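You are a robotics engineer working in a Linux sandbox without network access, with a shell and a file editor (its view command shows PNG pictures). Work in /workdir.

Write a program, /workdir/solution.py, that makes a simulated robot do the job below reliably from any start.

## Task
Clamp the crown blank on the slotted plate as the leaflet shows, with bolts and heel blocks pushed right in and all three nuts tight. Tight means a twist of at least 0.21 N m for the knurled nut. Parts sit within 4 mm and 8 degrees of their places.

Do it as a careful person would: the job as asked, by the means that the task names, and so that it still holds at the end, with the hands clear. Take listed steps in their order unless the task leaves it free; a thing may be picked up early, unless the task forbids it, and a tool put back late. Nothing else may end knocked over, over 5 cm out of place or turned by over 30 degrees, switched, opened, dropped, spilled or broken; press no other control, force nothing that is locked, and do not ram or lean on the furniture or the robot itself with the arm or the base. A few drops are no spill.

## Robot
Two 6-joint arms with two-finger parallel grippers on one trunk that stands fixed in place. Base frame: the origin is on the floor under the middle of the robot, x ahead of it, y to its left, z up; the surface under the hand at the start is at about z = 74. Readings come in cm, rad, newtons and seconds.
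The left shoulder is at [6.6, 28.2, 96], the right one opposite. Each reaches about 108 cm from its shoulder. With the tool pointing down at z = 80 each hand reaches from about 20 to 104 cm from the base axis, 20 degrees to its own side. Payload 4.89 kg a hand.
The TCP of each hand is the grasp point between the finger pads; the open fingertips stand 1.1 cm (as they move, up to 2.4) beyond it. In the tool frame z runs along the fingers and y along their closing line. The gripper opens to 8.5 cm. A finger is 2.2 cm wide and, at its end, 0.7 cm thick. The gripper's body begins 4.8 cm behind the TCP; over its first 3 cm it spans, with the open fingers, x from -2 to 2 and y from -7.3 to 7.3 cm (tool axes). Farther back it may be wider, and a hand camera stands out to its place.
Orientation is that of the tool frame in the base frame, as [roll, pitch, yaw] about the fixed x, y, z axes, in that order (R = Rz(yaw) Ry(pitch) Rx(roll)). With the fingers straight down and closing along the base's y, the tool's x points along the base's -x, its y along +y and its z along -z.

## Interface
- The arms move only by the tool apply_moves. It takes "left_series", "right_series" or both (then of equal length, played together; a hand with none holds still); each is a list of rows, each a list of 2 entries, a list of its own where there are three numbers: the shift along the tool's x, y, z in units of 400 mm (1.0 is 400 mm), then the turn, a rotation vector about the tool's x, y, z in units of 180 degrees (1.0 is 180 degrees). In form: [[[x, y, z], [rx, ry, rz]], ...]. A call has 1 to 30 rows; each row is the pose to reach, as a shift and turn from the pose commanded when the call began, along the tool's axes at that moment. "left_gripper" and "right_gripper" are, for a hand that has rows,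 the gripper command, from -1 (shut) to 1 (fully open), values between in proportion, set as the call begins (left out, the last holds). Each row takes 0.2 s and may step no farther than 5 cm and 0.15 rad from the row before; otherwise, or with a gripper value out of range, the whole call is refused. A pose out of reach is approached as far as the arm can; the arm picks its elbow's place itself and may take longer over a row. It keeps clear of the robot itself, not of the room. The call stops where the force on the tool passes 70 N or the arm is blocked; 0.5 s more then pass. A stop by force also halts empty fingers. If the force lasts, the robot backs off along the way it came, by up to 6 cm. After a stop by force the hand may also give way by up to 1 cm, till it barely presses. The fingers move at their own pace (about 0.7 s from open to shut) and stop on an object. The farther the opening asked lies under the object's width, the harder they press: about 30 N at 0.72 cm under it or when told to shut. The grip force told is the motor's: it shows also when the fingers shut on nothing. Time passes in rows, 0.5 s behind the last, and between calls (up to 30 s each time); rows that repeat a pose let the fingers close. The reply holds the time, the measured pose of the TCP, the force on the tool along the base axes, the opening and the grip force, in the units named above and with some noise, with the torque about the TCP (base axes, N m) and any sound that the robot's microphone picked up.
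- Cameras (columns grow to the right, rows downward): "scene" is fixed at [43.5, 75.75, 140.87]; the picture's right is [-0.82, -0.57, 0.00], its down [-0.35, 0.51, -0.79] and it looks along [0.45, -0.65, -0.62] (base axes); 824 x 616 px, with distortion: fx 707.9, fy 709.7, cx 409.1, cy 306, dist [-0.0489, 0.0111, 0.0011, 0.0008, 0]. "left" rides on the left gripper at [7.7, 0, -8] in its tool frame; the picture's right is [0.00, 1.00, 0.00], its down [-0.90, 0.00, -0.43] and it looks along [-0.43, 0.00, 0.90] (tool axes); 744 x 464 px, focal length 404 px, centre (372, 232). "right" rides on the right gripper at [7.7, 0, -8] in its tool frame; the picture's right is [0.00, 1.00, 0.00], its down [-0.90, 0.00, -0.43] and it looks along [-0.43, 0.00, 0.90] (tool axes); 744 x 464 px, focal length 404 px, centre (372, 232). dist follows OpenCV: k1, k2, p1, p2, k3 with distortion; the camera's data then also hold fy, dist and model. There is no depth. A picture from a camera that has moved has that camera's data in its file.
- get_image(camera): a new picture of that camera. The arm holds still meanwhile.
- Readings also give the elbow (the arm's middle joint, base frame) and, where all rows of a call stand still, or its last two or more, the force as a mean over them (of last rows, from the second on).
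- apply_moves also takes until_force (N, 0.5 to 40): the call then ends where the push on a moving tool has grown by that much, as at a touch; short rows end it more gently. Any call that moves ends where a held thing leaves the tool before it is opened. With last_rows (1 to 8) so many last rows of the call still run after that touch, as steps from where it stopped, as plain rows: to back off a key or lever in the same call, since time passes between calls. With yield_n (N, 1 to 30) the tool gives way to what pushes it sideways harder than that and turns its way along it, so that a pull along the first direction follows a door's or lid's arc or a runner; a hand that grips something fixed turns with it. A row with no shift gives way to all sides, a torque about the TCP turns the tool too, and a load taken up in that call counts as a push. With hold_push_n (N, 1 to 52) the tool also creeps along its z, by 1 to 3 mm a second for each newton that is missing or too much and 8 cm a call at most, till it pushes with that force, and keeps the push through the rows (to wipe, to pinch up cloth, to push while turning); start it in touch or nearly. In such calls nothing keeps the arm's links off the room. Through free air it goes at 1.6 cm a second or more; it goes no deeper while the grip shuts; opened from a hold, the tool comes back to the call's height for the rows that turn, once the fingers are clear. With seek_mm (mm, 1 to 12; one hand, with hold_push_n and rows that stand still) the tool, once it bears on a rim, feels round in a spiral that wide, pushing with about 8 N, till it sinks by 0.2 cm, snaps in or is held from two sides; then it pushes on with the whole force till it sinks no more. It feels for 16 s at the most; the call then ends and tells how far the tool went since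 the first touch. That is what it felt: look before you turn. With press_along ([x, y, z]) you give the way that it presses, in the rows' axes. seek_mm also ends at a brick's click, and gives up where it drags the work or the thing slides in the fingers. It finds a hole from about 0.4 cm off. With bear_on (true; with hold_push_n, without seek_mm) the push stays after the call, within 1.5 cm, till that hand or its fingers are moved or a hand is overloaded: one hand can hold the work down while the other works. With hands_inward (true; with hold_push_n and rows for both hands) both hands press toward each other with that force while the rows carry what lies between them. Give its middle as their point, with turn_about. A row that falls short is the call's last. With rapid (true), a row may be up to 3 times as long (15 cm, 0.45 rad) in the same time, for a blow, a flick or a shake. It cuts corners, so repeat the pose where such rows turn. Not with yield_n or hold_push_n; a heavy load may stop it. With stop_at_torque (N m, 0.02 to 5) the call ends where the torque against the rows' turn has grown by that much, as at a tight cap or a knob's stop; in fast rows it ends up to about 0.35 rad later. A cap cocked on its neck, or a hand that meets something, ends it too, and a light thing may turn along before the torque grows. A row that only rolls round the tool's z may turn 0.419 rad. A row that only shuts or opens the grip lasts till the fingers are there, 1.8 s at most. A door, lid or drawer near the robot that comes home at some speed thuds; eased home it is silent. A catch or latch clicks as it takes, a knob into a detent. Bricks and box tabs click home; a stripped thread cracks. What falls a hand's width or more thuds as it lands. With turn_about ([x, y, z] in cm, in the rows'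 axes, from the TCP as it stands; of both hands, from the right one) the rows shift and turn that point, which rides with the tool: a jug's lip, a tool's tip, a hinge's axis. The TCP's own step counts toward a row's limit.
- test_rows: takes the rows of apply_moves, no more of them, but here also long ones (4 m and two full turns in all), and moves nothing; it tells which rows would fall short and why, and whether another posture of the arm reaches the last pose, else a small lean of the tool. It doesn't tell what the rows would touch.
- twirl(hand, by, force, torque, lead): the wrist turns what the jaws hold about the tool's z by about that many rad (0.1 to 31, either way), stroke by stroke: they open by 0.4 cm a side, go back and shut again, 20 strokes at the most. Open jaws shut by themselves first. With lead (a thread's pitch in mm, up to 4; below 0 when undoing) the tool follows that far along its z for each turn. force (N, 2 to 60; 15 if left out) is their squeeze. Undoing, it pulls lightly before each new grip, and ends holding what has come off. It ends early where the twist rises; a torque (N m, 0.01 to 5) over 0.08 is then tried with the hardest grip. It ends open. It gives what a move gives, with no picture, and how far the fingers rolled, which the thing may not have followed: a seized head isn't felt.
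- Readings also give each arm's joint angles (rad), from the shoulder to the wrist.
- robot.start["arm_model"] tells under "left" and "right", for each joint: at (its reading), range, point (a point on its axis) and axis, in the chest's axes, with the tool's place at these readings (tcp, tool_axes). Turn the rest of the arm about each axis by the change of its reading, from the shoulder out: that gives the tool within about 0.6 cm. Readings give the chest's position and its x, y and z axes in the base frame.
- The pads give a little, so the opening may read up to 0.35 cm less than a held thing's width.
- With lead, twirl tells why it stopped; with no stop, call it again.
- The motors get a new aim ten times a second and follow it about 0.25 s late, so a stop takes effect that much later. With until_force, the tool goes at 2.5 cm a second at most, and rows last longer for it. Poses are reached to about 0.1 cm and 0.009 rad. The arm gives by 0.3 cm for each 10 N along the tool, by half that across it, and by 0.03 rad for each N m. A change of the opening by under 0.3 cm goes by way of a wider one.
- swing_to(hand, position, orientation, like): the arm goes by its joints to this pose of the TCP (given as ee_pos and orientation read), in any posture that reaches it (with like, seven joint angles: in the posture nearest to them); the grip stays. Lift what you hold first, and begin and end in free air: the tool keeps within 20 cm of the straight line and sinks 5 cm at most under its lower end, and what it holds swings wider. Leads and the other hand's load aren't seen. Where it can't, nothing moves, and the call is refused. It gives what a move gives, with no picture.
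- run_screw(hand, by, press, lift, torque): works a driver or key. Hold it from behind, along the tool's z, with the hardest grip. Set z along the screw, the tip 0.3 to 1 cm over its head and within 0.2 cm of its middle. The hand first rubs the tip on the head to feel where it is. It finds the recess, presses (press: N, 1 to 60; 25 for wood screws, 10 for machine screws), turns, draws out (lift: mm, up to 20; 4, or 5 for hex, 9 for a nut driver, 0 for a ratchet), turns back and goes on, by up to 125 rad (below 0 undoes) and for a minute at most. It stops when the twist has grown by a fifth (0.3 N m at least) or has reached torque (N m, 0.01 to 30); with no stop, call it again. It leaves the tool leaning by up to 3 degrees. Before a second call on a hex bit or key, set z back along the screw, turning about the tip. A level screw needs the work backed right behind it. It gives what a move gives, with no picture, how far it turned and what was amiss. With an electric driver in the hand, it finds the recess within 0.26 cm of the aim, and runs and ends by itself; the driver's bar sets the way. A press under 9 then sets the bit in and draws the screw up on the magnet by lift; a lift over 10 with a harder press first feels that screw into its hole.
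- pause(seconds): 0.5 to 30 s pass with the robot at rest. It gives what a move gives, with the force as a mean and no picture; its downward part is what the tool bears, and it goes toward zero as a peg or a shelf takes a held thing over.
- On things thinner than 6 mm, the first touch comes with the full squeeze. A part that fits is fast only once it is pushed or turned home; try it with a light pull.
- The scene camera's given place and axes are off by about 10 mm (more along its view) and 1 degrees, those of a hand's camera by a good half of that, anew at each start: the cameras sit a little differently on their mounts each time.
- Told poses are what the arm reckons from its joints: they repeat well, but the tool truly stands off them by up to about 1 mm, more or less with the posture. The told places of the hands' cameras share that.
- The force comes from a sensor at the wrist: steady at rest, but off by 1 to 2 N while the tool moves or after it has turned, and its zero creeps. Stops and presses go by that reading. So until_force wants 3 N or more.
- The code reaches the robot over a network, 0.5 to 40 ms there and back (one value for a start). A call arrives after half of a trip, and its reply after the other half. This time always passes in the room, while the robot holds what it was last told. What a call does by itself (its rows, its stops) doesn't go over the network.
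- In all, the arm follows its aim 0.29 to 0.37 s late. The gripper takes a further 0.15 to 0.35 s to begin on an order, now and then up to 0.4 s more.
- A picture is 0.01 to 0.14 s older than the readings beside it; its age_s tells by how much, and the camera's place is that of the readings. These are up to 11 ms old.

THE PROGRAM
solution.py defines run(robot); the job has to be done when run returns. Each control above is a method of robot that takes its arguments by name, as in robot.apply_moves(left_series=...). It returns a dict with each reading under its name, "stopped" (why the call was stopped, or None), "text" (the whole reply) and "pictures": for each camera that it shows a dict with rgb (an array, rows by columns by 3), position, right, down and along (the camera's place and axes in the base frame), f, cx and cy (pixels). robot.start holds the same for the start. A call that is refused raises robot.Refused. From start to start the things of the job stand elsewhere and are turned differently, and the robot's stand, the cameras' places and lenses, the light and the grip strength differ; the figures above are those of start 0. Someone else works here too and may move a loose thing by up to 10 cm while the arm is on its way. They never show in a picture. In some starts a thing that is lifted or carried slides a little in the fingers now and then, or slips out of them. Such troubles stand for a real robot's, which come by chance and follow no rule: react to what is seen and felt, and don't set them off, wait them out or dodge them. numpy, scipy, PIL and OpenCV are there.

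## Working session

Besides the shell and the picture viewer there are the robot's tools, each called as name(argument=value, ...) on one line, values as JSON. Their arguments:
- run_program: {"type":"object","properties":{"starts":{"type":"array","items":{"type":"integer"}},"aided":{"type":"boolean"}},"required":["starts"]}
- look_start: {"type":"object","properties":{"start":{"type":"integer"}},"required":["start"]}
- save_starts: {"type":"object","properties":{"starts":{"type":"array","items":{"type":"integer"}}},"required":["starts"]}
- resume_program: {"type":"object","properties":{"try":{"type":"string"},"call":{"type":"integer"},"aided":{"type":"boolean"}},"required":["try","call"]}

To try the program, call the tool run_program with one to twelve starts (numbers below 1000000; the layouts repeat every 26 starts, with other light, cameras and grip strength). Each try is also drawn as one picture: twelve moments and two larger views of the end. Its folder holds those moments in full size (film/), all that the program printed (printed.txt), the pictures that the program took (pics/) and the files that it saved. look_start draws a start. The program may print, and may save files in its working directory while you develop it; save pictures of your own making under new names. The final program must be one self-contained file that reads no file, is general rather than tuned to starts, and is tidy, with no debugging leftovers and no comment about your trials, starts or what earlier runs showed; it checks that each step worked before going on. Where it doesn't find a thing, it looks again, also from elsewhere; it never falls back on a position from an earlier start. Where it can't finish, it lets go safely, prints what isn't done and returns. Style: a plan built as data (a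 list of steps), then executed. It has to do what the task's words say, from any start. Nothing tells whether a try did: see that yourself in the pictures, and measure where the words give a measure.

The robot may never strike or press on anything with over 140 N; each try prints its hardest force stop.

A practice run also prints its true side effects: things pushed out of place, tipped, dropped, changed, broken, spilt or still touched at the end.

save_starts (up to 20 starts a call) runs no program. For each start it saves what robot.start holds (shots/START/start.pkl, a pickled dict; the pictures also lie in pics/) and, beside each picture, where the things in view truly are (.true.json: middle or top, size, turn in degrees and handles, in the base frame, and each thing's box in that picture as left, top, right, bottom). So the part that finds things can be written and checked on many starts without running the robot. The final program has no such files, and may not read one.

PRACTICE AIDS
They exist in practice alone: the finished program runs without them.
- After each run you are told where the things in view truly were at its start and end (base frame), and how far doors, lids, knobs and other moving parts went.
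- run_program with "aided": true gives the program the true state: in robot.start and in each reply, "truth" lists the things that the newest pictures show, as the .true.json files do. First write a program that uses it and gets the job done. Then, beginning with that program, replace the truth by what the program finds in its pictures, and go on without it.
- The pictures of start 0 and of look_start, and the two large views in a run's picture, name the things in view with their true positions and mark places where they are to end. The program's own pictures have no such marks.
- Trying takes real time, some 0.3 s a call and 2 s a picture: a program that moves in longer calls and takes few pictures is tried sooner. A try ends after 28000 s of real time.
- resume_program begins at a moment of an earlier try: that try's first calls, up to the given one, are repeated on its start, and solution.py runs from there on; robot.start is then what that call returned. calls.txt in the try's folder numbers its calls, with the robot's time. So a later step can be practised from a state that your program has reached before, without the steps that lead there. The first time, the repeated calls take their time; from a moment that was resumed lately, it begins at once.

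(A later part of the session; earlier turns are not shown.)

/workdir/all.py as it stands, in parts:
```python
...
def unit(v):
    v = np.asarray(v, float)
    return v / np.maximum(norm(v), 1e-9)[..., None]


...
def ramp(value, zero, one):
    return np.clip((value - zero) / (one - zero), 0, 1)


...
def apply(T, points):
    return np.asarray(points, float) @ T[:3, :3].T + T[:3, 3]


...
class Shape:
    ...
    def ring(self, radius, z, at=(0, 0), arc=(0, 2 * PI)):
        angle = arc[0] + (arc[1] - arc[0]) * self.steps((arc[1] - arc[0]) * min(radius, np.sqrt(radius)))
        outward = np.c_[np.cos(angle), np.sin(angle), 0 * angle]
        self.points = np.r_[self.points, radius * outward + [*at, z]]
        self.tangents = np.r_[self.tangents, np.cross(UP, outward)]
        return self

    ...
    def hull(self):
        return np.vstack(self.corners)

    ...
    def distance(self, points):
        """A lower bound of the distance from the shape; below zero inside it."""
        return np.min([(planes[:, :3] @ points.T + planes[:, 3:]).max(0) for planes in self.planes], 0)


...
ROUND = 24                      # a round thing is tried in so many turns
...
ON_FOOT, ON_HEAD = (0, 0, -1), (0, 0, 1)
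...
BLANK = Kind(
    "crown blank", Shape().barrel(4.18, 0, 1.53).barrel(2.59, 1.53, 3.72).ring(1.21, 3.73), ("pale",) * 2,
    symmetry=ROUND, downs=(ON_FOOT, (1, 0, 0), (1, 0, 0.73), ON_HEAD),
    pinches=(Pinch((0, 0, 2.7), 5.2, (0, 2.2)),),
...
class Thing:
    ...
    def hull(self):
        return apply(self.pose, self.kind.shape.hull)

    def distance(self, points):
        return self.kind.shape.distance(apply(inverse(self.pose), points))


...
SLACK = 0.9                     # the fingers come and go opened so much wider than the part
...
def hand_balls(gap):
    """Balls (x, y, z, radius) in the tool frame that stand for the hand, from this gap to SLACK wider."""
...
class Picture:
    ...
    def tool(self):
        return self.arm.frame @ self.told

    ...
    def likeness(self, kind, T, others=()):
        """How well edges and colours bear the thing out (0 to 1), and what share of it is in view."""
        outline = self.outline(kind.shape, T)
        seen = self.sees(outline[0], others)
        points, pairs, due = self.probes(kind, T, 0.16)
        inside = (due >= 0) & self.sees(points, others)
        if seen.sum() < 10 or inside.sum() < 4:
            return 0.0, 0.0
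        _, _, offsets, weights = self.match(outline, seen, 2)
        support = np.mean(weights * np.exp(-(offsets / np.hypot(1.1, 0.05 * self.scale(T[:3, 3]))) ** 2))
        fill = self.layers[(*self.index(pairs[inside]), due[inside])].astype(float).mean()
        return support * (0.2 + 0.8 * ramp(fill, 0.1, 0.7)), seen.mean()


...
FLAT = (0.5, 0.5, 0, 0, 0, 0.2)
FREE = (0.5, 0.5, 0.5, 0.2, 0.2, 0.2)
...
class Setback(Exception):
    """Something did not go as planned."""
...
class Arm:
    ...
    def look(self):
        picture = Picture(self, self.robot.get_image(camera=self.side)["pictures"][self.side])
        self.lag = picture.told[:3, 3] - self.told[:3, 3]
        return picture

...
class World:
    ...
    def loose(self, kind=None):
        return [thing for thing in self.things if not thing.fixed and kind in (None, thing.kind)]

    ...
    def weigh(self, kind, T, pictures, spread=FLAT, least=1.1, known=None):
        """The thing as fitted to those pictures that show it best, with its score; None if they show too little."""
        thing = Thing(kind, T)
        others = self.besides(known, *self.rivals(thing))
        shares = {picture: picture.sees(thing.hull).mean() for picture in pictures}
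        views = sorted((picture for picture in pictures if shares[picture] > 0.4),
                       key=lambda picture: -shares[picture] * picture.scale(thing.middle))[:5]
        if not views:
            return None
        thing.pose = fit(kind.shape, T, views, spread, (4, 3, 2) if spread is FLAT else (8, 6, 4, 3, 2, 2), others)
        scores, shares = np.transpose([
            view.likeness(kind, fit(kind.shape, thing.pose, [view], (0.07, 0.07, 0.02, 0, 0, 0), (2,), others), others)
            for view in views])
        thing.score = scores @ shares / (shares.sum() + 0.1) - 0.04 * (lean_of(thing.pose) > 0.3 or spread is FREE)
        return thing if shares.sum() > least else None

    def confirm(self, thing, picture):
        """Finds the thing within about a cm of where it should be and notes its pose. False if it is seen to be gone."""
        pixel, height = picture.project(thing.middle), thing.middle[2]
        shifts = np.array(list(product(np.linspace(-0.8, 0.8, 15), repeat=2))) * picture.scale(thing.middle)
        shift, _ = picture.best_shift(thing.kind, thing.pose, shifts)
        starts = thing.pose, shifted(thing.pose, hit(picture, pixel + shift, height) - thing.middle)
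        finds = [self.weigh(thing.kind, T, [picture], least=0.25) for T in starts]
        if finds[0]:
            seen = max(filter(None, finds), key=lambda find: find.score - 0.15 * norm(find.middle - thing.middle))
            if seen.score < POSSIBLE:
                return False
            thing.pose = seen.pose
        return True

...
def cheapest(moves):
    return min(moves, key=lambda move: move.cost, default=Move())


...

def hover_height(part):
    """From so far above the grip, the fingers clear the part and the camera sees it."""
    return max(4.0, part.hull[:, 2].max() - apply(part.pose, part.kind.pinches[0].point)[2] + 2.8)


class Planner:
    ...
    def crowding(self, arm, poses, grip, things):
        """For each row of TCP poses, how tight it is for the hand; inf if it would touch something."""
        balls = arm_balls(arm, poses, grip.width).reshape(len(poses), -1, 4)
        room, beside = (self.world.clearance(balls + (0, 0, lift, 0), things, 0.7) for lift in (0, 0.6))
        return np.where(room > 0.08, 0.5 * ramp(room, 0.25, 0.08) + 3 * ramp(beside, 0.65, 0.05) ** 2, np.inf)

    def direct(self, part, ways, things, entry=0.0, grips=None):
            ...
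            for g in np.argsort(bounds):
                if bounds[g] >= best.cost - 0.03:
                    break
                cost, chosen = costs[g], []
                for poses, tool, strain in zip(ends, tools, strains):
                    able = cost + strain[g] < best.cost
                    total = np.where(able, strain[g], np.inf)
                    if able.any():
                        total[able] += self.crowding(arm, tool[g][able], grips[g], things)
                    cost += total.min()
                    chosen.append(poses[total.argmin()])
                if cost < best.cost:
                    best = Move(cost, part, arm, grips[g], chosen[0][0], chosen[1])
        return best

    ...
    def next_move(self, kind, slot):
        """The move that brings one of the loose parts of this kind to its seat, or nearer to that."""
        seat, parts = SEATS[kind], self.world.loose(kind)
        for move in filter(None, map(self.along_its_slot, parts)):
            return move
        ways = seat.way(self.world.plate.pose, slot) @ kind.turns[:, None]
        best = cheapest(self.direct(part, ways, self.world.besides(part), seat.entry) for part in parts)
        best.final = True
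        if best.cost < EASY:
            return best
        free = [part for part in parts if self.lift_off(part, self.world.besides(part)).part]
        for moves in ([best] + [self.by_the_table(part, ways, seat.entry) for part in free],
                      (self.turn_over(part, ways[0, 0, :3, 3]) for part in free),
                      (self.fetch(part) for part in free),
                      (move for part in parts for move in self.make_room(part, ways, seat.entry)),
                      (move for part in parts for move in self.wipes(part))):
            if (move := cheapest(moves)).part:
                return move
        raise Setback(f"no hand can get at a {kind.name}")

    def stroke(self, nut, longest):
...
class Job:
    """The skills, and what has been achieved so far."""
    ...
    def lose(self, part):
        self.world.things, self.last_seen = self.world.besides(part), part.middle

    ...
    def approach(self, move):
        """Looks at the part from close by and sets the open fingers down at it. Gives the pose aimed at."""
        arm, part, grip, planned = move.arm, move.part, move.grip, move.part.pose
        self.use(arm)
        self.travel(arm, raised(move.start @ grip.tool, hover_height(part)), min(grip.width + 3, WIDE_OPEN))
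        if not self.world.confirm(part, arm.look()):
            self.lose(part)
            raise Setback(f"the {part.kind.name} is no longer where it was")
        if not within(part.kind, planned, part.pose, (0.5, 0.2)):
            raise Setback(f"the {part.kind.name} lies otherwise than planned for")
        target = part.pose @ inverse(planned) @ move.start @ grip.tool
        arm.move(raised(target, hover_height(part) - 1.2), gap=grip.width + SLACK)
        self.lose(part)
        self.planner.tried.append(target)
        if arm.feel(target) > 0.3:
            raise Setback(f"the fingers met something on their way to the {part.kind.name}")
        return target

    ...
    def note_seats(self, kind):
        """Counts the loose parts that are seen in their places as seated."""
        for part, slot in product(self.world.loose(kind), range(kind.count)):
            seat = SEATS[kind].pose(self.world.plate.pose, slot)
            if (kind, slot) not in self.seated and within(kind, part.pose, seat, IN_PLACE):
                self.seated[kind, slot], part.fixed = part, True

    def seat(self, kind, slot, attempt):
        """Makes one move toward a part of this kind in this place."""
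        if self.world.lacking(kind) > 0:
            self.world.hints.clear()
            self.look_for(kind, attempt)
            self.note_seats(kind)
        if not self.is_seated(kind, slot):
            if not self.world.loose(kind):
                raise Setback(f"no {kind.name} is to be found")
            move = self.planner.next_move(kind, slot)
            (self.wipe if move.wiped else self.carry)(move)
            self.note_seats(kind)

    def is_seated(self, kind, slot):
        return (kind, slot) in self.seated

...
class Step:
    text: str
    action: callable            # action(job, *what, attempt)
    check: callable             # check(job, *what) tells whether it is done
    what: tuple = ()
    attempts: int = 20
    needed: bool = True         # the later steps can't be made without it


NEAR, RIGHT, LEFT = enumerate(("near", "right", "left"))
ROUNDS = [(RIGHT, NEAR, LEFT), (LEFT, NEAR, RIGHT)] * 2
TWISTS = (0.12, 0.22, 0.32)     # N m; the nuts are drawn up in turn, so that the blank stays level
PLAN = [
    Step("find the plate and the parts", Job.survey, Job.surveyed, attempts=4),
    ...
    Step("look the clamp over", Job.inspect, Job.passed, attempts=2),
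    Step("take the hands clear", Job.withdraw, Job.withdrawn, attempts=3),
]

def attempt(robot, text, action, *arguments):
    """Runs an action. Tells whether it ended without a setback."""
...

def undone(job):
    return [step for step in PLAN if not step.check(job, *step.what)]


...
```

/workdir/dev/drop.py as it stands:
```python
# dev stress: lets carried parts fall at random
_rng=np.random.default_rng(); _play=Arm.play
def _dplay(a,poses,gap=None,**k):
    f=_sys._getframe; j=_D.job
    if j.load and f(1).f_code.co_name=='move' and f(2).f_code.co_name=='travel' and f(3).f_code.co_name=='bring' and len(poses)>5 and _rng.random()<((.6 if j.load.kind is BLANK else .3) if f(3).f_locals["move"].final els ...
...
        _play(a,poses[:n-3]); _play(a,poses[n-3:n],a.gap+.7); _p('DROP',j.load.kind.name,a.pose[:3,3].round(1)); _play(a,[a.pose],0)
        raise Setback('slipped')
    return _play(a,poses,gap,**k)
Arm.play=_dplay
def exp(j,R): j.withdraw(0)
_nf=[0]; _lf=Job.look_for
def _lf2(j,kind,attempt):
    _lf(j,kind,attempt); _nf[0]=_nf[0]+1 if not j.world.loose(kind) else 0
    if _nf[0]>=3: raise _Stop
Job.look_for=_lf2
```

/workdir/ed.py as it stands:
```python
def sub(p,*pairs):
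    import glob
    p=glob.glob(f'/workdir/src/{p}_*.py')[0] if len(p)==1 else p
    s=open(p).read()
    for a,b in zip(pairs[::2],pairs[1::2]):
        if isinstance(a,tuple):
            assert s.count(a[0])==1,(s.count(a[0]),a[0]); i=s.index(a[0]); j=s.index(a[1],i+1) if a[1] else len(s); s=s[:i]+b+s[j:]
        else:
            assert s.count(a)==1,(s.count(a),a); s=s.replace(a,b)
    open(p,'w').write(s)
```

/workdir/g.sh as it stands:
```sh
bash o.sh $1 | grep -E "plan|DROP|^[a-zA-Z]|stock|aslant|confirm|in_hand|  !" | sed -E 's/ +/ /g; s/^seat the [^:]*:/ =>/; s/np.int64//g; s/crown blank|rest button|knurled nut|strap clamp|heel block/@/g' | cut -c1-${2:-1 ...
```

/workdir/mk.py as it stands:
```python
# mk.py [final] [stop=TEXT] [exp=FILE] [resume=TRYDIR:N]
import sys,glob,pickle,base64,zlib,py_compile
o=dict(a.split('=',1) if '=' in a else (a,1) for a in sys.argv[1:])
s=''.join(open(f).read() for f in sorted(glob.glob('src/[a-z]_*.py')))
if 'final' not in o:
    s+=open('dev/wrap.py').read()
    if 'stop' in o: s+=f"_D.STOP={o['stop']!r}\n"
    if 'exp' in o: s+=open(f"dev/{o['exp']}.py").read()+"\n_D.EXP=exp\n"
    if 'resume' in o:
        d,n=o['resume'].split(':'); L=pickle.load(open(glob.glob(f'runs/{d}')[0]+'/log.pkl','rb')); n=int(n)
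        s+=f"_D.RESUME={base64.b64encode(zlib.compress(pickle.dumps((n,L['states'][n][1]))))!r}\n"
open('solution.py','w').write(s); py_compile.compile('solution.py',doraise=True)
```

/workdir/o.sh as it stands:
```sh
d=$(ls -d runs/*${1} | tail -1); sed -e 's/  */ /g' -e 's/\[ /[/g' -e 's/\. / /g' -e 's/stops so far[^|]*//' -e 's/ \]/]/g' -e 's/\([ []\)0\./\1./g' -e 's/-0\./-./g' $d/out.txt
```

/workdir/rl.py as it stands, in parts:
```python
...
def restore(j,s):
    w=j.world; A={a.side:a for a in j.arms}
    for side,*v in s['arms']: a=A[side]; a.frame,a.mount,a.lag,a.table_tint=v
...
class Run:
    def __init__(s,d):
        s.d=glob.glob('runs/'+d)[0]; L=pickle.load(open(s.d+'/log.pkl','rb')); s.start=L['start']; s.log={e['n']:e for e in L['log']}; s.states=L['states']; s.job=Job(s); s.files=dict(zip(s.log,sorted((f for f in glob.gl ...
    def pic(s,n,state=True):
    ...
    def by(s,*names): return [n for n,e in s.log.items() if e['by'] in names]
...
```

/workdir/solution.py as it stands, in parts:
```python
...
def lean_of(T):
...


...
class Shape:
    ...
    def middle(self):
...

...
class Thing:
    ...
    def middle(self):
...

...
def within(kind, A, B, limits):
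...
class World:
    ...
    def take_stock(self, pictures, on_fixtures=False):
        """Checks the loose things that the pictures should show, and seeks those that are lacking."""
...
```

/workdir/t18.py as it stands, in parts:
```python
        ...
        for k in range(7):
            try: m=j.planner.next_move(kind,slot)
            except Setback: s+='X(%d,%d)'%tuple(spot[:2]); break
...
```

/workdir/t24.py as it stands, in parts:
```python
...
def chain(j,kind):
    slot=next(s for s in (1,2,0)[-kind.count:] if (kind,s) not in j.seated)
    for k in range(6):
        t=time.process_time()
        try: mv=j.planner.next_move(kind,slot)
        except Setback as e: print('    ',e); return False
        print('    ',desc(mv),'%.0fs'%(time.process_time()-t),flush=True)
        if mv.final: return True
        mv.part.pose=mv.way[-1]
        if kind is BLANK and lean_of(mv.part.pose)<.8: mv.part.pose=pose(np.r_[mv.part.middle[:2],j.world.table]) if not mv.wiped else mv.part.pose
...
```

View /workdir/v/a.png

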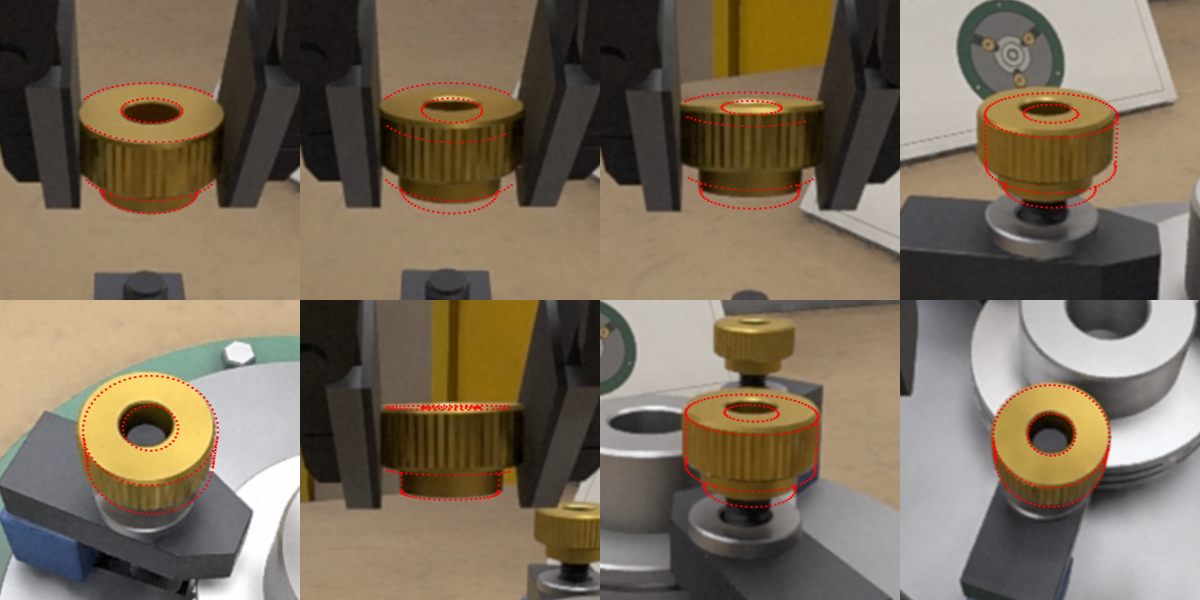

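```bash
cd /workdir && python3 - <<'E'
from ed import sub
sub('c','.ring(1.21, 3.73), ("pale",) * 2,\n    symmetry=ROUND, downs=(ON_FOOT, (1, 0, 0), (1, 0, 0.73), ON_HEAD),','.ring(1.21, 0).ring(1.21, 3.73),\n    ("pale",) * 2, symmetry=ROUND, downs=(ON_FOOT, (1, 0, -1.5), (1, 0, 0.73), ON_HEAD),')
sub('d','(0.2 + 0.8 * ramp(fill, 0.1, 0.7))','(0.3 + 0.7 * ramp(fill, 0.1, 0.7))')
sub('f','(4, 3, 2) if spread is FLAT else (8, 6, 4, 3, 2, 2)','(8, 6, 4, 3, 2, 2) if spread is FREE else (4, 3, 2)',
'return thing if shares.sum() > least else None','return thing if shares.sum() > least and thing.hull[:, 2].min() > self.table - 0.45 else None',
'''        finds = [self.weigh(thing.kind, T, [picture], least=0.25) for T in starts]
''','''        flatness = ramp(unit(picture.eye - thing.middle)[2], 0.65, 0.3)
        spread = np.add(FLAT, (0, 0, 0.3 * flatness, 0, 0, 0))
        finds = [self.weigh(thing.kind, T, [picture], spread, least=0.25) for T in starts]
''')
sub('g','''def hover_height(part):''','''def snagging(kind, poses, grip):
    """inf for those poses of a part in which it bars the fingers' way straight down to the grip, else 0."""
    hand = hand_balls(round(grip.width + SLACK, 1))
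    points = apply(grip.tool, hand[:, :3]) + np.multiply.outer((1, 2.5), poses[:, None, 2, :3])
    room = kind.shape.distance(points.reshape(-1, 3)).reshape(points.shape[:-1]) - hand[:, 3]
    return np.where(room.min((0, 2)) > 0, 0, np.inf)


def hover_height(part):''',
'''total[able] += self.crowding(arm, tool[g][able], grips[g], things)
''','''total[able] += self.crowding(arm, tool[g][able], grips[g], things)
                        total[able] += snagging(kind, poses[able, 0], grips[g])
''','''            if (move := cheapest(moves)).part:
                return move
        raise Setback(f"no hand can get at a {kind.name}")
''','''            if (move := cheapest(moves)).part:
                return move
        return None
''','to its seat, or nearer to that."""','to its seat or nearer to that, or None."""')
sub('h','''        if not self.world.confirm(part, arm.look()):
            self.lose(part)''','''        self.planner.tried.append(move.start @ grip.tool)
        if not self.world.confirm(part, arm.look()):
            self.lose(part)''','''        self.lose(part)
        self.planner.tried.append(target)
''','''        self.lose(part)
''',('''        if not self.is_seated(kind, slot):
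            if not self.world.loose''','    def is_seated'),'''        if self.is_seated(kind, slot):
            return
        if not self.world.loose(kind):
            raise Setback(f"no {kind.name} is to be found")
        move = self.planner.next_move(kind, slot)
        if move is None:
            self.lose(min(self.world.loose(kind), key=lambda part: part.score))
            raise Setback(f"no hand can get at a {kind.name}")
        (self.wipe if move.wiped else self.carry)(move)
        self.note_seats(kind)

''')
sub('i',('def undone(job):',None),'''def carry_out(robot, job, step):
    """Repeats a step till its check passes or its attempts are used up."""
    setbacks = 0
    for count in range(step.attempts):
        if step.done(job) or setbacks == PATIENCE:
            break
        setbacks = 0 if attempt(robot, step.text, step.action, job, *step.what, count) else setbacks + 1
        if setbacks:
            any(attempt(robot, "let go", job.let_go, k) for k in range(3))


def run(robot):
    job = Job(robot)
    for step in PLAN:
        carry_out(robot, job, step)
        if step.needed and not step.done(job):
            carry_out(robot, job, HANDS_CLEAR)
            break
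    undone = [step.text for step in PLAN if not step.done(job)]
    print("Not done: " + "; ".join(undone) if undone else "The crown blank is clamped and all three nuts are tight.")
''','''    Step("take the hands clear", Job.withdraw, Job.withdrawn, attempts=3),
''','''    HANDS_CLEAR,
''','PLAN = [','''PATIENCE = 8                    # a step is given up after so many setbacks in a row
HANDS_CLEAR = Step("take the hands clear", Job.withdraw, Job.withdrawn, attempts=3)
PLAN = [''','''without it
''','''without it

    def done(self, job):
        return self.check(job, *self.what)
''')
E
(timeout 570 python3 t18.py blank,nut > /tmp/b1.txt 2>&1 & timeout 570 python3 t18.py heel,strap,washer > /tmp/b2.txt 2>&1; wait); cat /tmp/b1.txt /tmp/b2.txt
```

```text
crown blank (0, 0, -1) l l r l l r r r l
crown blank (1, 0, -1.5) l l r l l l l r r
crown blank (1, 0, 0.73) rr rrr rr lr rrr ll rr ll rrr
crown blank (0, 0, 1) lll lll lll rlr rrr rrr lrr rrr rrr
knurled nut (0, 0, -1) r l r l l l l l l
knurled nut (1, 0, -0.78) l l l l l l r r ll
knurled nut (1, 0, 0) l r r l l l r r r
knurled nut (0, 0, 1) rr lll ll lr rrr rr rrr rl lll
heel block (0, 0, -1) r l l l r l l ll l
heel block (1, 0, 0) l r r rr r r l l l
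heel block (0, 1, 0) ll rrr lll ll ll ll ll ll ll
heel block (0, 0, 1) lrr rrr lll ll ll lr rrr rr ll
strap clamp (0, 0, -1) l r l ll ll r l r r
strap clamp (0, 1, 0) ll/20s ll/20s lll/38s ll/22s rr/18s rrr/22s ll/13s rr/16s ll/15s
strap clamp (0, -1, 0) ll/13s ll/14s ll ll ll/15s ll/15s ll rr/18s lll/19s
Traceback (most recent call last):
  File "/workdir/t18.py", line 20, in <module>
    log.append(desc(m)); s+=m.arm.side[0] if m.part is p else 'o'; m.part.pose=m.way[-1]; j.planner.active=m.arm
               ~~~~^^^
  File "/workdir/t24.py", line 3, in desc
    a=m.start@m.grip.tool; b=m.way[0]@m.grip.tool; t=lambda T:np.degrees(np.arctan2(-T[2,0],-T[2,2]))
      ^^^^^^^
AttributeError: 'NoneType' object has no attribute 'start'
```

```bash
cd /workdir && python3 - <<'E'
from ed import sub
sub('t18.py',"            try: m=j.planner.next_move(kind,slot)\n            except Setback:","            m=j.planner.next_move(kind,slot)\n            if m is None:")
sub('t24.py',"        try: mv=j.planner.next_move(kind,slot)\n        except Setback as e: print('    ',e); return False","        mv=j.planner.next_move(kind,slot)\n        if mv is None: print('    none'); return False")
E
(timeout 570 python3 t18.py washer 1 > /tmp/b1.txt 2>&1; timeout 570 python3 t18.py washer 2 >> /tmp/b1.txt 2>&1;  timeout 570 python3 t18.py washer 3 >> /tmp/b1.txt 2>&1) & timeout 570 python3 t18.py bolt > /tmp/b2.txt 2>&1; wait; cat /tmp/b1.txt /tmp/b2.txt; cat t19.py
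```

```text
washer (0, 0, -1) l rrr/74s l l r r l lll/50s r
washer (0, 0, -1) l r r l r l l r l
washer (0, 0, -1) rl r r l r rrrr/82s rl r rr/25s
tee bolt (0, 0, -1) r l l l r l l ll l
tee bolt (0, 1, 0.066) ll ll rr rl rr ll ll/13s ll rrr
tee bolt (1, 0, 0.108) lll/16s lll/11s ll ll ll/12s ll ll rrr rr/10s
# planner Monte Carlo: parts dropped near / on fixtures.  t19.py KINDS SEED N
from rl import *
rng=np.random.default_rng(int(sys.argv[2]))
RS=[Run(d) for d in ('018_start104','018_start115','018_start113','019_start123')]
def scene(kind,mode,trial):
    r=RS[trial%4]; j=r.job; ns=[k for k,v in r.states.items() if kind.name in v[0] and 'seat' in v[0]]
    restore(j,r.states[ns[-1]][1]); w=j.world; slot=[s for s in range(kind.count) if (kind,s) not in j.seated][0]
    p=w.loose(kind)[0]; c=w.plate.pose[:3,3]; down=kind.downs[rng.integers(len(kind.downs))]
    gap=lambda T:min(t.distance(apply(raised(T,.25),np.r_[kind.shape.points[::3],kind.shape.hull])).min() for t in w.besides(p))
    while 1:
        a=rng.uniform(0,7); d=np.array([np.cos(a),np.sin(a),0])
        spot={'touch':np.array([rng.uniform(60,100),rng.uniform(-45,45),w.table]),'top':c+d*rng.uniform(2,9.3)+3*UP,'rim':c+d*rng.uniform(9.5,12.2)+1.2*UP}[mode]
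        T=shifted(about_z(rng.uniform(0,7))@kind.resting(down),spot)
        if gap(T)<.05: continue
        if mode!='touch': break
        for k in range(40):
            if gap(shifted(T,.1*d))<.03: break
            T=shifted(T,.1*d)
        else: continue
        T=shifted(T,-rng.uniform(0,.3)*d); break
    p.pose=T; return j,w,p,slot,down
if __name__=='__main__':
 for kind in [k for k in SEATS if any(w in k.name for w in sys.argv[1].split(','))]:
  for mode in ('touch','top','rim')[:1 if kind is BLANK else 3]:
    out=[]
    for trial in range(int(sys.argv[3])):
        j,w,p,slot,down=scene(kind,mode,trial); s=''; t0=time.time()
        for k in range(8):
            try: m=j.planner.next_move(kind,slot)
            except Setback: s+='X(%d,%d,r%.0f,%s)'%(*p.middle[:2],norm((p.middle-w.plate.middle)[:2]),'ush'[int(lean_of(p.pose)/1.57+.5)]); break
            s+=('n' if getattr(m,'wiped',0) else m.arm.side[0]) if m.part is p else 'o'; m.part.pose=m.way[-1]; j.planner.active=m.arm
            if m.final or s[-1]=='n': break
        else: s+='LOOP'
        out.append(s+('/%ds'%(time.time()-t0) if time.time()-t0>30 else ''))
    print(kind.name,mode,' '.join(out),flush=True)
```

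```bash
cd /workdir && cat > t25.py <<'E'
# replay of surveys
from rl import *
import os
for pat in sys.argv[1:]:
  for d in sorted(glob.glob('runs/'+pat)):
    if not os.path.exists(d+'/log.pkl'): continue
    r=Run(d[5:]); a=sorted(r.states)[1]; vs=[n for n in r.by('view') if n<=a]; pics=[r.pic(n) for n in vs]; restore(r.job,r.states[a][1]); w=r.job.world
    old=w.loose(); w.things=[t for t in w.things if t.fixed]; t=time.process_time(); w.take_stock(pics)
    diff=[(x.kind.name,x.middle.round(1),round(np.degrees(lean_of(x.pose))),round(x.score,2)) for x in w.loose() if not any(y.kind is x.kind and within(x.kind,x.pose,y.pose,(.2,.1)) for y in old)]
    print(d[5:].replace('_start','_'),len(old),len(w.loose()),'%.0fs'%(time.process_time()-t),'%.2f'%min(x.score for x in w.loose()),diff or '',end=' | ',flush=True)
E
(timeout 570 python3 t25.py '018*' '023*' > /tmp/b1.txt 2>&1 & timeout 570 python3 t25.py '019*' '021*' > /tmp/b2.txt 2>&1; wait); cat /tmp/b1.txt /tmp/b2.txt
cat > dev/dropb.py <<'E'
exec(_SRC) if 0 else None
E
cp dev/drop.py dev/dropb.py; sed -i 's/((.6 if j.load.kind is BLANK else .3) if f(3).f_locals\["move"\].final else .03)/(1.*(j.load.kind is BLANK and f(3).f_locals["move"].final and len(_nd)<3))/; s/^_rng=/_nd=[]; _rng=/; s/        raise Setback(.slipped.)/        _nd.append(1); raise Setback("slipped")/; s/_nf\[0\]>=3/_nf[0]>=1/' dev/dropb.py; sed -i 's/(.6 if j.load.kind is BLANK else .3)/.3/; s/_nf\[0\]>=3/_nf[0]>=2/' dev/drop.py; python3 mk.py stop="tee bolt" exp=dropb; tail -22 solution.py | cut -c1-220
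```

```text
018_104 20 20 39s 0.63  | 018_109 20 20 27s 0.66  | 018_112 20 20 26s 0.55  | 018_113 20 20 11s 0.58  | 018_114 20 20 32s 0.63  | 018_115 20 20 32s 0.61  | 018_116 20 20 21s 0.63  | 018_117 20 20 27s 0.57  | 018_118 20 20 20s 0.63  | 018_119 20 20 24s 0.68  | 018_120 20 20 31s 0.59  | 018_122 20 20 29s 0.68  | 023_212 20 20 32s 0.67  | 023_213 20 20 19s 0.66  | 023_214 20 20 26s 0.65  | 023_215 20 20 29s 0.63  | 023_216 20 20 23s 0.61  | 023_217 20 20 11s 0.60  | 023_218 20 20 30s 0.53  | 023_219 20 20 28s 0.64  | 019_114 20 20 31s 0.63  | 019_123 20 20 15s 0.64  | 019_124 20 20 11s 0.65  | 019_125 20 20 22s 0.62  | 019_127 20 20 38s 0.64  | 019_128 20 20 27s 0.70  | 019_129 17 20 28s 0.64 [('rack', array([ 92.9, -20.9,  75.1]), 0, np.float64(0.73)), ('washer', array([ 95.4, -25.9,  76. ]), 0, np.float64(0.75)), ('washer', array([ 94.8, -20.7,  76. ]), 0, np.float64(0.82)), ('washer', array([ 94.3, -15.5,  76. ]), 0, np.float64(0.8))] | 019_130 20 20 15s 0.61  | 019_131 20 20 16s 0.57  | 019_132 20 20 23s 0.62  | 021_133 20 20 19s 0.61  | 021_134 20 20 39s 0.66  | 021_135 20 20 35s 0.65  | 021_136 20 20 26s 0.66  | 021_137 20 20 26s 0.59  | 021_138 20 20 20s 0.60  | 021_139 20 20 11s 0.62  | 021_141 20 20 37s 0.57  |     _p('end'); _D.states[_D.n]=('end',_state(_D.job))
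    _pk.dump(dict(start={k:v for k,v in robot.start.items() if k!='pictures'},log=_D.log,states=_D.states),open('log.pkl','wb')); _sys.stdout.flush()
_hook(World,'search_aslant',lambda r,b,w,kind,*a:b[1]>0 and _p(' aslant %.0fs'%(_tm.process_time()-b[0]),w.lacking(kind),['%s %d %.2f'%(t.middle.round(1),np.degrees(lean_of(t.pose)),t.score) for t in w.loose(kind) if t.s
_D.STOP='tee bolt'
# dev stress: lets carried parts fall at random
_nd=[]; _rng=np.random.default_rng(); _play=Arm.play
def _dplay(a,poses,gap=None,**k):
    f=_sys._getframe; j=_D.job
    if j.load and f(1).f_code.co_name=='move' and f(2).f_code.co_name=='travel' and f(3).f_code.co_name=='bring' and len(poses)>5 and _rng.random()<(1.*(j.load.kind is BLANK and f(3).f_locals["move"].final and len(_nd)<3
        n=min(len(poses),7) if _rng.random()<.25 else _rng.integers(4,len(poses)+1)
        _play(a,poses[:n-3]); _play(a,poses[n-3:n],a.gap+.7); _p('DROP',j.load.kind.name,a.pose[:3,3].round(1)); _play(a,[a.pose],0)
        _nd.append(1); raise Setback("slipped")
    return _play(a,poses,gap,**k)
Arm.play=_dplay
def exp(j,R): j.withdraw(0)
_nf=[0]; _lf=Job.look_for
def _lf2(j,kind,attempt):
    _lf(j,kind,attempt); _nf[0]=_nf[0]+1 if not j.world.loose(kind) else 0
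    if _nf[0]>=1: raise _Stop
Job.look_for=_lf2

_D.EXP=exp
```

run_program(starts=[218,220,221,222,223,224], aided=true)

```text
start 218: the program ran to its end; ended at 300 s after 159 calls; force stops 0; side effects: none; picture: runs/024_start218/film.png
truly, at the start (base frame, cm): crown blank middle [72.0, -20.9, 75.9], turned -162.0 degrees; rest button middle [76.8, -46.3, 75.1], turned 46.0 degrees; tee bolt middle [95.7, 13.5, 77.9], turned -14.0 degrees; heel block middle [84.6, 12.8, 76.2], turned 28.0 degrees; strap clamp middle [65.0, 12.8, 74.7], turned 79.0 degrees; clamp washer middle [92.9, -31.7, 76.0], turned -115.0 degrees; rest button middle [67.5, -40.0, 75.1], turned -49.0 degrees; tee bolt middle [88.2, 8.1, 77.9], turned -31.0 degrees; heel block middle [72.7, 11.9, 76.2], turned -5.0 degrees; strap clamp middle [79.9, 24.7, 74.7], turned 22.0 degrees; clamp washer middle [90.7, -36.4, 76.0], turned -115.0 degrees; rest button middle [97.3, -20.6, 75.1], turned 22.0 degrees; tee bolt middle [97.6, 23.1, 77.9], turned -9.0 degrees; heel block middle [84.3, 30.0, 76.2], turned -102.0 degrees; strap clamp middle [77.6, 33.8, 74.7], turned -137.0 degrees; clamp washer middle [88.5, -41.1, 76.0], turned -115.0 degrees
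truly, at the end (base frame, cm): crown blank middle [83.0, -6.0, 79.8], turned -159.0 degrees; tee bolt middle [95.7, 13.5, 77.9], turned -14.0 degrees; heel block middle [84.6, 12.8, 76.2], turned 28.0 degrees; strap clamp middle [65.0, 12.8, 74.7], turned 79.0 degrees; clamp washer middle [92.9, -31.7, 76.0], turned -115.0 degrees; rest button middle [81.5, -8.7, 76.8], turned 11.0 degrees; tee bolt middle [88.2, 8.1, 77.9], turned -31.0 degrees; heel block middle [72.7, 11.9, 76.2], turned -5.0 degrees; strap clamp middle [79.9, 24.7, 74.7], turned 22.0 degrees; clamp washer middle [90.7, -36.4, 76.0], turned -115.0 degrees; rest button middle [86.1, -6.0, 76.8], turned 26.0 degrees; tee bolt middle [97.6, 23.1, 77.9], turned -9.0 degrees; heel block middle [84.3, 30.0, 76.2], turned -102.0 degrees; strap clamp middle [77.6, 33.8, 74.7], turned -137.0 degrees; clamp washer middle [88.5, -41.1, 76.0], turned -115.0 degrees; knurled nut middle [76.9, -36.4, 74.8], turned -92.0 degrees

start 220: the program ran to its end; ended at 239 s after 127 calls; force stops 0; side effects: none; picture: runs/024_start220/film.png
truly, at the start (base frame, cm): crown blank middle [78.7, -17.0, 75.9], turned -79.0 degrees; rest button middle [77.6, -8.6, 75.1], turned -49.0 degrees; tee bolt middle [78.5, 18.9, 77.9], turned 28.0 degrees; heel block middle [83.9, 20.6, 76.2], turned -15.0 degrees; strap clamp middle [66.9, 9.1, 74.7], turned -2.0 degrees; clamp washer middle [91.8, -16.2, 76.0], turned -85.0 degrees; rest button middle [75.2, -3.8, 76.3], turned 170.0 degrees; tee bolt middle [77.5, 26.0, 77.9], turned 14.0 degrees; heel block middle [89.9, 18.3, 76.2], turned -4.0 degrees; strap clamp middle [68.2, 26.4, 74.7], turned 166.0 degrees; clamp washer middle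 [92.3, -21.4, 76.0], turned -85.0 degrees; rest button middle [62.2, -24.7, 75.1], turned -132.0 degrees; tee bolt middle [77.5, 35.2, 77.9], turned 28.0 degrees; heel block middle [82.2, 27.4, 76.2], turned 28.0 degrees; strap clamp middle [64.3, 32.9, 74.7], turned -89.0 degrees; clamp washer middle [92.7, -26.6, 76.0], turned -85.0 degrees
truly, at the end (base frame, cm): crown blank middle [83.0, 4.0, 79.8], turned -82.0 degrees; rest button middle [86.1, 4.0, 76.8], turned -104.0 degrees; tee bolt middle [78.5, 18.9, 77.9], turned 28.0 degrees; heel block middle [83.9, 20.6, 76.2], turned -15.0 degrees; strap clamp middle [66.9, 9.1, 74.7], turned -2.0 degrees; clamp washer middle [91.8, -16.2, 76.0], turned -85.0 degrees; rest button middle [81.4, 1.3, 76.8], turned 154.0 degrees; tee bolt middle [77.5, 26.0, 77.9], turned 14.0 degrees; heel block middle [89.9, 18.3, 76.2], turned -4.0 degrees; strap clamp middle [68.2, 26.4, 74.7], turned 166.0 degrees; clamp washer middle [92.3, -21.4, 76.0], turned -85.0 degrees; rest button middle [81.4, 6.7, 76.8], turned -174.0 degrees; tee bolt middle [77.5, 35.2, 77.9], turned 28.0 degrees; heel block middle [82.2, 27.4, 76.2], turned 28.0 degrees; strap clamp middle [64.3, 32.9, 74.7], turned -89.0 degrees; clamp washer middle [92.7, -26.6, 76.0], turned -85.0 degrees

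start 221: the program ran to its end; ended at 392 s after 162 calls; force stops 0; side effects: none; picture: runs/024_start221/film.png
truly, at the start (base frame, cm): crown blank middle [78.1, -17.7, 75.9], turned -90.0 degrees; rest button middle [83.7, -36.0, 74.7], turned 116.0 degrees; tee bolt middle [78.4, 21.0, 77.9], turned -7.0 degrees; heel block middle [77.9, 12.6, 76.2], turned 20.0 degrees; strap clamp middle [65.7, 16.8, 74.7], turned 99.0 degrees; clamp washer middle [91.7, -24.5, 76.0], turned -68.0 degrees; rest button middle [98.7, 1.4, 75.1], turned -68.0 degrees; tee bolt middle [91.0, 18.7, 77.9], turned -17.0 degrees; heel block middle [80.4, 25.5, 76.2], turned 17.0 degrees; strap clamp middle [70.6, 26.7, 74.7], turned -145.0 degrees; clamp washer middle [93.6, -29.3, 76.0], turned -68.0 degrees; rest button middle [67.6, -18.7, 75.1], turned -1.0 degrees; tee bolt middle [97.9, 22.7, 77.9], turned -21.0 degrees; heel block middle [78.1, 39.1, 76.2], turned -91.0 degrees; strap clamp middle [68.5, 41.7, 74.7], turned -117.0 degrees; clamp washer middle [95.5, -34.2, 76.0], turned -68.0 degrees
truly, at the end (base frame, cm): crown blank middle [83.0, -1.0, 79.8], turned 121.0 degrees; tee bolt middle [78.4, 21.0, 77.9], turned -7.0 degrees; heel block middle [77.9, 12.6, 76.2], turned 20.0 degrees; strap clamp middle [65.7, 16.8, 74.7], turned 99.0 degrees; clamp washer middle [91.7, -24.5, 76.0], turned -68.0 degrees; rest button middle [81.5, -3.7, 76.8], turned -41.0 degrees; tee bolt middle [91.0, 18.7, 77.9], turned -17.0 degrees; heel block middle [80.4, 25.5, 76.2], turned 17.0 degrees; strap clamp middle [70.6, 26.7, 74.7], turned -145.0 degrees; clamp washer middle [93.6, -29.3, 76.0], turned -68.0 degrees; tee bolt middle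 [97.9, 22.7, 77.9], turned -21.0 degrees; heel block middle [78.1, 39.1, 76.2], turned -91.0 degrees; strap clamp middle [68.5, 41.7, 74.7], turned -117.0 degrees; clamp washer middle [95.5, -34.2, 76.0], turned -68.0 degrees; knurled nut middle [79.2, -25.7, 74.8], turned -82.0 degrees; knurled nut middle [71.8, -37.8, 74.8], turned -103.0 degrees

start 222: the program ran to its end; ended at 460 s after 221 calls; force stops 0; side effects: none; picture: runs/024_start222/film.png
truly, at the start (base frame, cm): crown blank middle [76.7, -14.5, 75.9], turned -15.0 degrees; rest button middle [71.0, -35.7, 75.1], turned -59.0 degrees; tee bolt middle [97.3, 22.6, 77.9], turned 23.0 degrees; heel block middle [82.5, 17.8, 76.2], turned -61.0 degrees; strap clamp middle [61.9, 22.0, 74.7], turned 117.0 degrees; clamp washer middle [98.6, -10.4, 76.0], turned -119.0 degrees; rest button middle [69.3, 2.9, 75.1], turned 36.0 degrees; tee bolt middle [90.6, 17.8, 77.9], turned 27.0 degrees; heel block middle [80.1, 28.9, 76.2], turned -15.0 degrees; strap clamp middle [75.1, 17.5, 74.7], turned -164.0 degrees; clamp washer middle [96.0, -14.9, 76.0], turned -119.0 degrees; rest button middle [97.3, -25.4, 75.1], turned 134.0 degrees; tee bolt middle [90.7, 29.7, 77.9], turned -26.0 degrees; heel block middle [75.7, 30.5, 76.2], turned -1.0 degrees; strap clamp middle [77.2, 35.4, 74.7], turned 180.0 degrees; clamp washer middle [93.5, -19.5, 76.0], turned -119.0 degrees
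truly, at the end (base frame, cm): crown blank middle [83.0, 4.0, 79.8], turned -73.0 degrees; rest button middle [81.4, 1.3, 76.8], turned -11.0 degrees; tee bolt middle [97.3, 22.6, 77.9], turned 23.0 degrees; heel block middle [82.5, 17.8, 76.2], turned -61.0 degrees; strap clamp middle [61.9, 22.0, 74.7], turned 117.0 degrees; clamp washer middle [98.6, -10.4, 76.0], turned -119.0 degrees; rest button middle [81.4, 6.7, 76.8], turned 4.0 degrees; tee bolt middle [90.6, 17.8, 77.9], turned 27.0 degrees; heel block middle [80.1, 28.9, 76.2], turned -15.0 degrees; strap clamp middle [75.1, 17.5, 74.7], turned -164.0 degrees; clamp washer middle [96.0, -14.9, 76.0], turned -119.0 degrees; tee bolt middle [90.7, 29.7, 77.9], turned -26.0 degrees; heel block middle [75.7, 30.5, 76.2], turned -1.0 degrees; strap clamp middle [77.2, 35.4, 74.7], turned 180.0 degrees; clamp washer middle [93.5, -19.5, 76.0], turned -119.0 degrees; knurled nut middle [90.2, -26.4, 74.8], turned -1.0 degrees

start 223: the program ran to its end; ended at 350 s after 172 calls; force stops 0; side effects: none; picture: runs/024_start223/film.png
truly, at the start (base frame, cm): crown blank middle [77.1, -14.5, 75.9], turned -88.0 degrees; rest button middle [91.5, -3.1, 76.3], turned 135.0 degrees; tee bolt middle [91.4, 22.8, 77.9], turned 10.0 degrees; heel block middle [83.1, 23.9, 76.2], turned 4.0 degrees; strap clamp middle [67.5, 18.8, 74.7], turned 161.0 degrees; clamp washer middle [98.4, -19.4, 76.0], turned -106.0 degrees; rest button middle [64.4, -28.9, 75.1], turned -158.0 degrees; tee bolt middle [87.4, 18.5, 77.9], turned -5.0 degrees; heel block middle [79.4, 31.3, 76.2], turned 4.0 degrees; strap clamp middle [71.5, 28.2, 74.7], turned 172.0 degrees; clamp washer middle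 [96.9, -24.4, 76.0], turned -106.0 degrees; rest button middle [75.3, -35.5, 75.1], turned 82.0 degrees; tee bolt middle [89.4, 33.4, 77.9], turned -27.0 degrees; heel block middle [70.1, 35.4, 76.2], turned -38.0 degrees; strap clamp middle [65.2, 46.4, 74.7], turned -124.0 degrees; clamp washer middle [95.5, -29.4, 76.0], turned -106.0 degrees
truly, at the end (base frame, cm): crown blank middle [83.0, 4.0, 79.8], turned 36.0 degrees; rest button middle [86.1, 4.0, 76.8], turned 162.0 degrees; tee bolt middle [91.4, 22.8, 77.9], turned 10.0 degrees; heel block middle [83.1, 23.9, 76.2], turned 4.0 degrees; strap clamp middle [67.5, 18.8, 74.7], turned 161.0 degrees; clamp washer middle [98.4, -19.4, 76.0], turned -106.0 degrees; tee bolt middle [87.4, 18.5, 77.9], turned -5.0 degrees; heel block middle [79.4, 31.3, 76.2], turned 4.0 degrees; strap clamp middle [71.5, 28.2, 74.7], turned 172.0 degrees; clamp washer middle [96.9, -24.4, 76.0], turned -106.0 degrees; tee bolt middle [89.4, 33.4, 77.9], turned -27.0 degrees; heel block middle [70.1, 35.4, 76.2], turned -38.0 degrees; strap clamp middle [65.2, 46.4, 74.7], turned -124.0 degrees; clamp washer middle [95.5, -29.4, 76.0], turned -106.0 degrees; knurled nut middle [79.3, -22.4, 74.8], turned -79.0 degrees; knurled nut middle [69.2, -14.2, 74.8], turned -92.0 degrees

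start 224: the program ran to its end; ended at 419 s after 174 calls; force stops 0; side effects: none; picture: runs/024_start224/film.png
truly, at the start (base frame, cm): crown blank middle [73.1, -15.5, 75.9], turned -83.0 degrees; rest button middle [80.5, -14.6, 75.1], turned 53.0 degrees; tee bolt middle [83.3, 13.9, 77.9], turned -21.0 degrees; heel block middle [71.0, 9.2, 76.2], turned 142.0 degrees; strap clamp middle [63.4, 17.4, 74.7], turned 101.0 degrees; clamp washer middle [100.2, -22.8, 76.0], turned -95.0 degrees; rest button middle [96.2, -6.5, 75.1], turned 67.0 degrees; tee bolt middle [81.7, 21.7, 77.9], turned -24.0 degrees; heel block middle [72.4, 19.4, 76.2], turned 39.0 degrees; strap clamp middle [65.7, 27.6, 74.7], turned -150.0 degrees; clamp washer middle [99.8, -28.0, 76.0], turned -95.0 degrees; rest button middle [65.7, -14.1, 75.1], turned 128.0 degrees; tee bolt middle [90.8, 34.4, 77.9], turned -10.0 degrees; heel block middle [75.9, 31.0, 76.2], turned 35.0 degrees; strap clamp middle [67.2, 42.4, 74.7], turned -161.0 degrees; clamp washer middle [99.3, -33.2, 76.0], turned -95.0 degrees
truly, at the end (base frame, cm): crown blank middle [83.0, -1.0, 79.8], turned -167.0 degrees; rest button middle [81.4, -3.7, 76.8], turned 33.0 degrees; tee bolt middle [83.3, 13.9, 77.9], turned -21.0 degrees; heel block middle [71.0, 9.2, 76.2], turned 142.0 degrees; strap clamp middle [63.4, 17.4, 74.7], turned 101.0 degrees; clamp washer middle [100.2, -22.8, 76.0], turned -95.0 degrees; rest button middle [86.1, -1.0, 76.8], turned 70.0 degrees; tee bolt middle [81.7, 21.7, 77.9], turned -24.0 degrees; heel block middle [72.4, 19.4, 76.2], turned 39.0 degrees; strap clamp middle [65.7, 27.6, 74.7], turned -150.0 degrees; clamp washer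 middle [99.8, -28.0, 76.0], turned -95.0 degrees; tee bolt middle [90.8, 34.4, 77.9], turned -10.0 degrees; heel block middle [75.9, 31.0, 76.2], turned 35.0 degrees; strap clamp middle [67.2, 42.4, 74.7], turned -161.0 degrees; clamp washer middle [99.3, -33.2, 76.0], turned -95.0 degrees; knurled nut middle [89.9, -29.7, 74.8], turned 163.0 degrees
```

```bash
cd /workdir; for s in 218 220 221 222 223 224; do echo "# $s"; bash g.sh 024_start$s 100 | awk '/DROP/||f{f=1; print}' | grep -vE "stock.*: 1} \[\]|=> slipped|stock.*\{\} \[\]|confirm True .[6-9][0-9] d [^t]*$|in_hand .0|tilt\((0,0|7,7)\)" | head -24; done
```

```text
# 218
[97 183] DROP @ [73.9 -17.7 85.2]
 => the part slipped out of the fingers
[133 244] DROP @ [82.9 -6 86.3]
# 220
[81 148] DROP @ [80.2 -8.6 85.5]
[101 184] DROP @ [82.9 3.9 86.3]
# 221
[98 205] DROP @ [83 -1.1 86.2]
[109 219] aslant 9s 0 ['[79.9 -4 80.1] 19 .74']
[109 219] plan @ R cost .6 tilt(13,-7) from [79.9 -4 80.1] to [82.9 -1.1 78] 0s
[111 251] confirm True .78 d [-.01 .09 0] err[-.08 -.04 .04] tilt20
[117 262] DROP @ [80.9 -3.1 86.1]
[128 277] aslant 44s 0 ['[78.3 -3.7 80] 17 .71']
[128 277] plan @ R cost .6 tilt(10,-7) from [78.3 -3.7 80] to [82.9 -1.1 78] 0s
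[130 310] confirm True .78 d [-.01 .03 -0] err[-.07 -.13 .13] tilt17
[136 321] DROP @ [80.1 -2.8 86.1]
[147 335] aslant 14s 0 ['[78.6 -3.6 80] 17 .67']
[147 335] plan @ R cost .6 tilt(11,-7) from [78.6 -3.6 80] to [82.9 -1.1 78] 0s
[149 367] confirm True .83 d [.01 .01 -0] err[-.07 -.1 .04] tilt18
# 222
[82 151] DROP @ [81.6 .4 86.2]
[93 166] aslant 86s 1 []
[93 166] aslant 49s 0 ['[77.7 -11.2 76.4] 8 .71']
[93 166] plan @ R cost .5 tilt(-1,7) from [77.7 -11.2 76.4] to [83 4 78.] 0s
[95 202] confirm True .75 d [-.04 -.04 0] err[.09 -.03 -.08] tilt9
 => the part slipped out of the fingers
[118 242] DROP @ [83 4 86.5]
[129 257] aslant 75s 1 []
[129 257] aslant 69s 1 []
[129 257] aslant 59s 1 []
[141 298] stock 1s {} ['@ [72.5 -21 75.9] .64']
[141 298] plan @* R cost 4.7 tilt(-25,29) from [72.5 -21 75.9] to [63.5 -24 78.4] 1s
[143 302] confirm True .87 d [-0 -.07 -0] err[.15 -.02 .03] tilt180
[155 321] confirm True .84 d [-.03 .03 0] err[.17 .03 .16] tilt126
[155 321] plan @* R cost 7.8 tilt(-48,44) from [65 -24 77.3] to [74.5 -16.8 76.4] 0s
[157 324] confirm True .61 d [-.09 .03 -0] err[.08 .06 .16] tilt126
[163 337] in_hand inf .19 d [0 0 .] ry .00 err[.04 .05 .12] tilt34
 => the @ has slid in the fingers
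[183 373] DROP @ [82.9 4 86.5]
[194 388] aslant 70s 1 []
[194 388] aslant 51s 1 []
[194 388] aslant 47s 1 []
# 223
[96 167] DROP @ [80.5 -3.5 85.8]
[115 199] DROP @ [82.8 3.9 86.4]
[126 214] aslant 58s 1 []
[126 214] aslant 64s 1 []
[126 214] aslant 44s 1 []
[146 273] DROP @ [82.9 3.9 86.4]
[157 288] aslant 13s 0 ['[81.5 -.9 80] 17 .74']
[157 288] plan @ R cost .6 tilt(-10,7) from [81.5 -.9 80] to [83 4 77.9] 0s
[159 323] confirm True .79 d [.02 -0 -0] err[.02 .02 -.03] tilt18
# 224
[80 152] DROP @ [78 -8.2 85.7]
[91 167] stock 2s {} ['@ [72.2 19.5 76.2] .53']
[99 184] DROP @ [82.9 -1 86.4]
[110 199] stock 1s {'@': 1} ['@ [75.8 31.2 76.2] .55']
[110 199] stock 41s {'@': 1} ['@ [75.8 31.2 76.2] .55']
[110 199] aslant 61s 1 []
[110 199] aslant 64s 1 []
[110 199] aslant 52s 1 []
[122 241] stock 4s {} ['@ [75.8 31.2 76.2] .55', '@ [72.1 -12.1 75.9] .47']
[128 255] stock 1s {} ['@ [75.8 31.2 76.2] .55', '@ [72.1 -12.1 75.9] .47']
[128 255] stock 26s {} ['@ [75.8 31.2 76.2] .55', '@ [72.1 -12.1 75.9] .47']
[128 255] aslant 52s 0 ['[72.1 -12.1 75.9] 0 .47']
[128 255] aslant 24s 0 ['[72.1 -12.1 75.9] 0 .47']
[128 255] aslant 55s 0 ['[72.1 -12.1 75.9] 0 .47']
[130 289] confirm True .39 d [0 .05 0] err[.06 .13 -.73] tilt10
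 => the fingers met something on their way to the @
[140 305] stock 2s {'@': 1} ['@ [75.8 31.2 76.2] .55']
[140 305] stock 34s {'@': 1} ['tee bolt [81.6 21.8 78] .55', '@ [75.8 31.2 76.2] .55']
[140 305] aslant 3s 0 ['[71.9 -12.1 76.6] 9 .76']
[140 305] plan @ R cost .3 tilt(9,0) from [71.9 -12.1 76.6] to [82.9 -.9 78] 0s
[142 336] confirm True .74 d [.01 .02 -0] err[-.1 .09 .03] tilt10
[148 347] DROP @ [77.2 -6.6 85.9]
[159 361] stock 3s {'@': 1} ['washer [100.1 -22.8 76] .54', '@ [75.8 31.2 76.2] .55']
[159 361] stock 45s {'@': 1} ['washer [100.1 -22.8 76] .54', '@ [75.8 31.2 76.2] .55']
```

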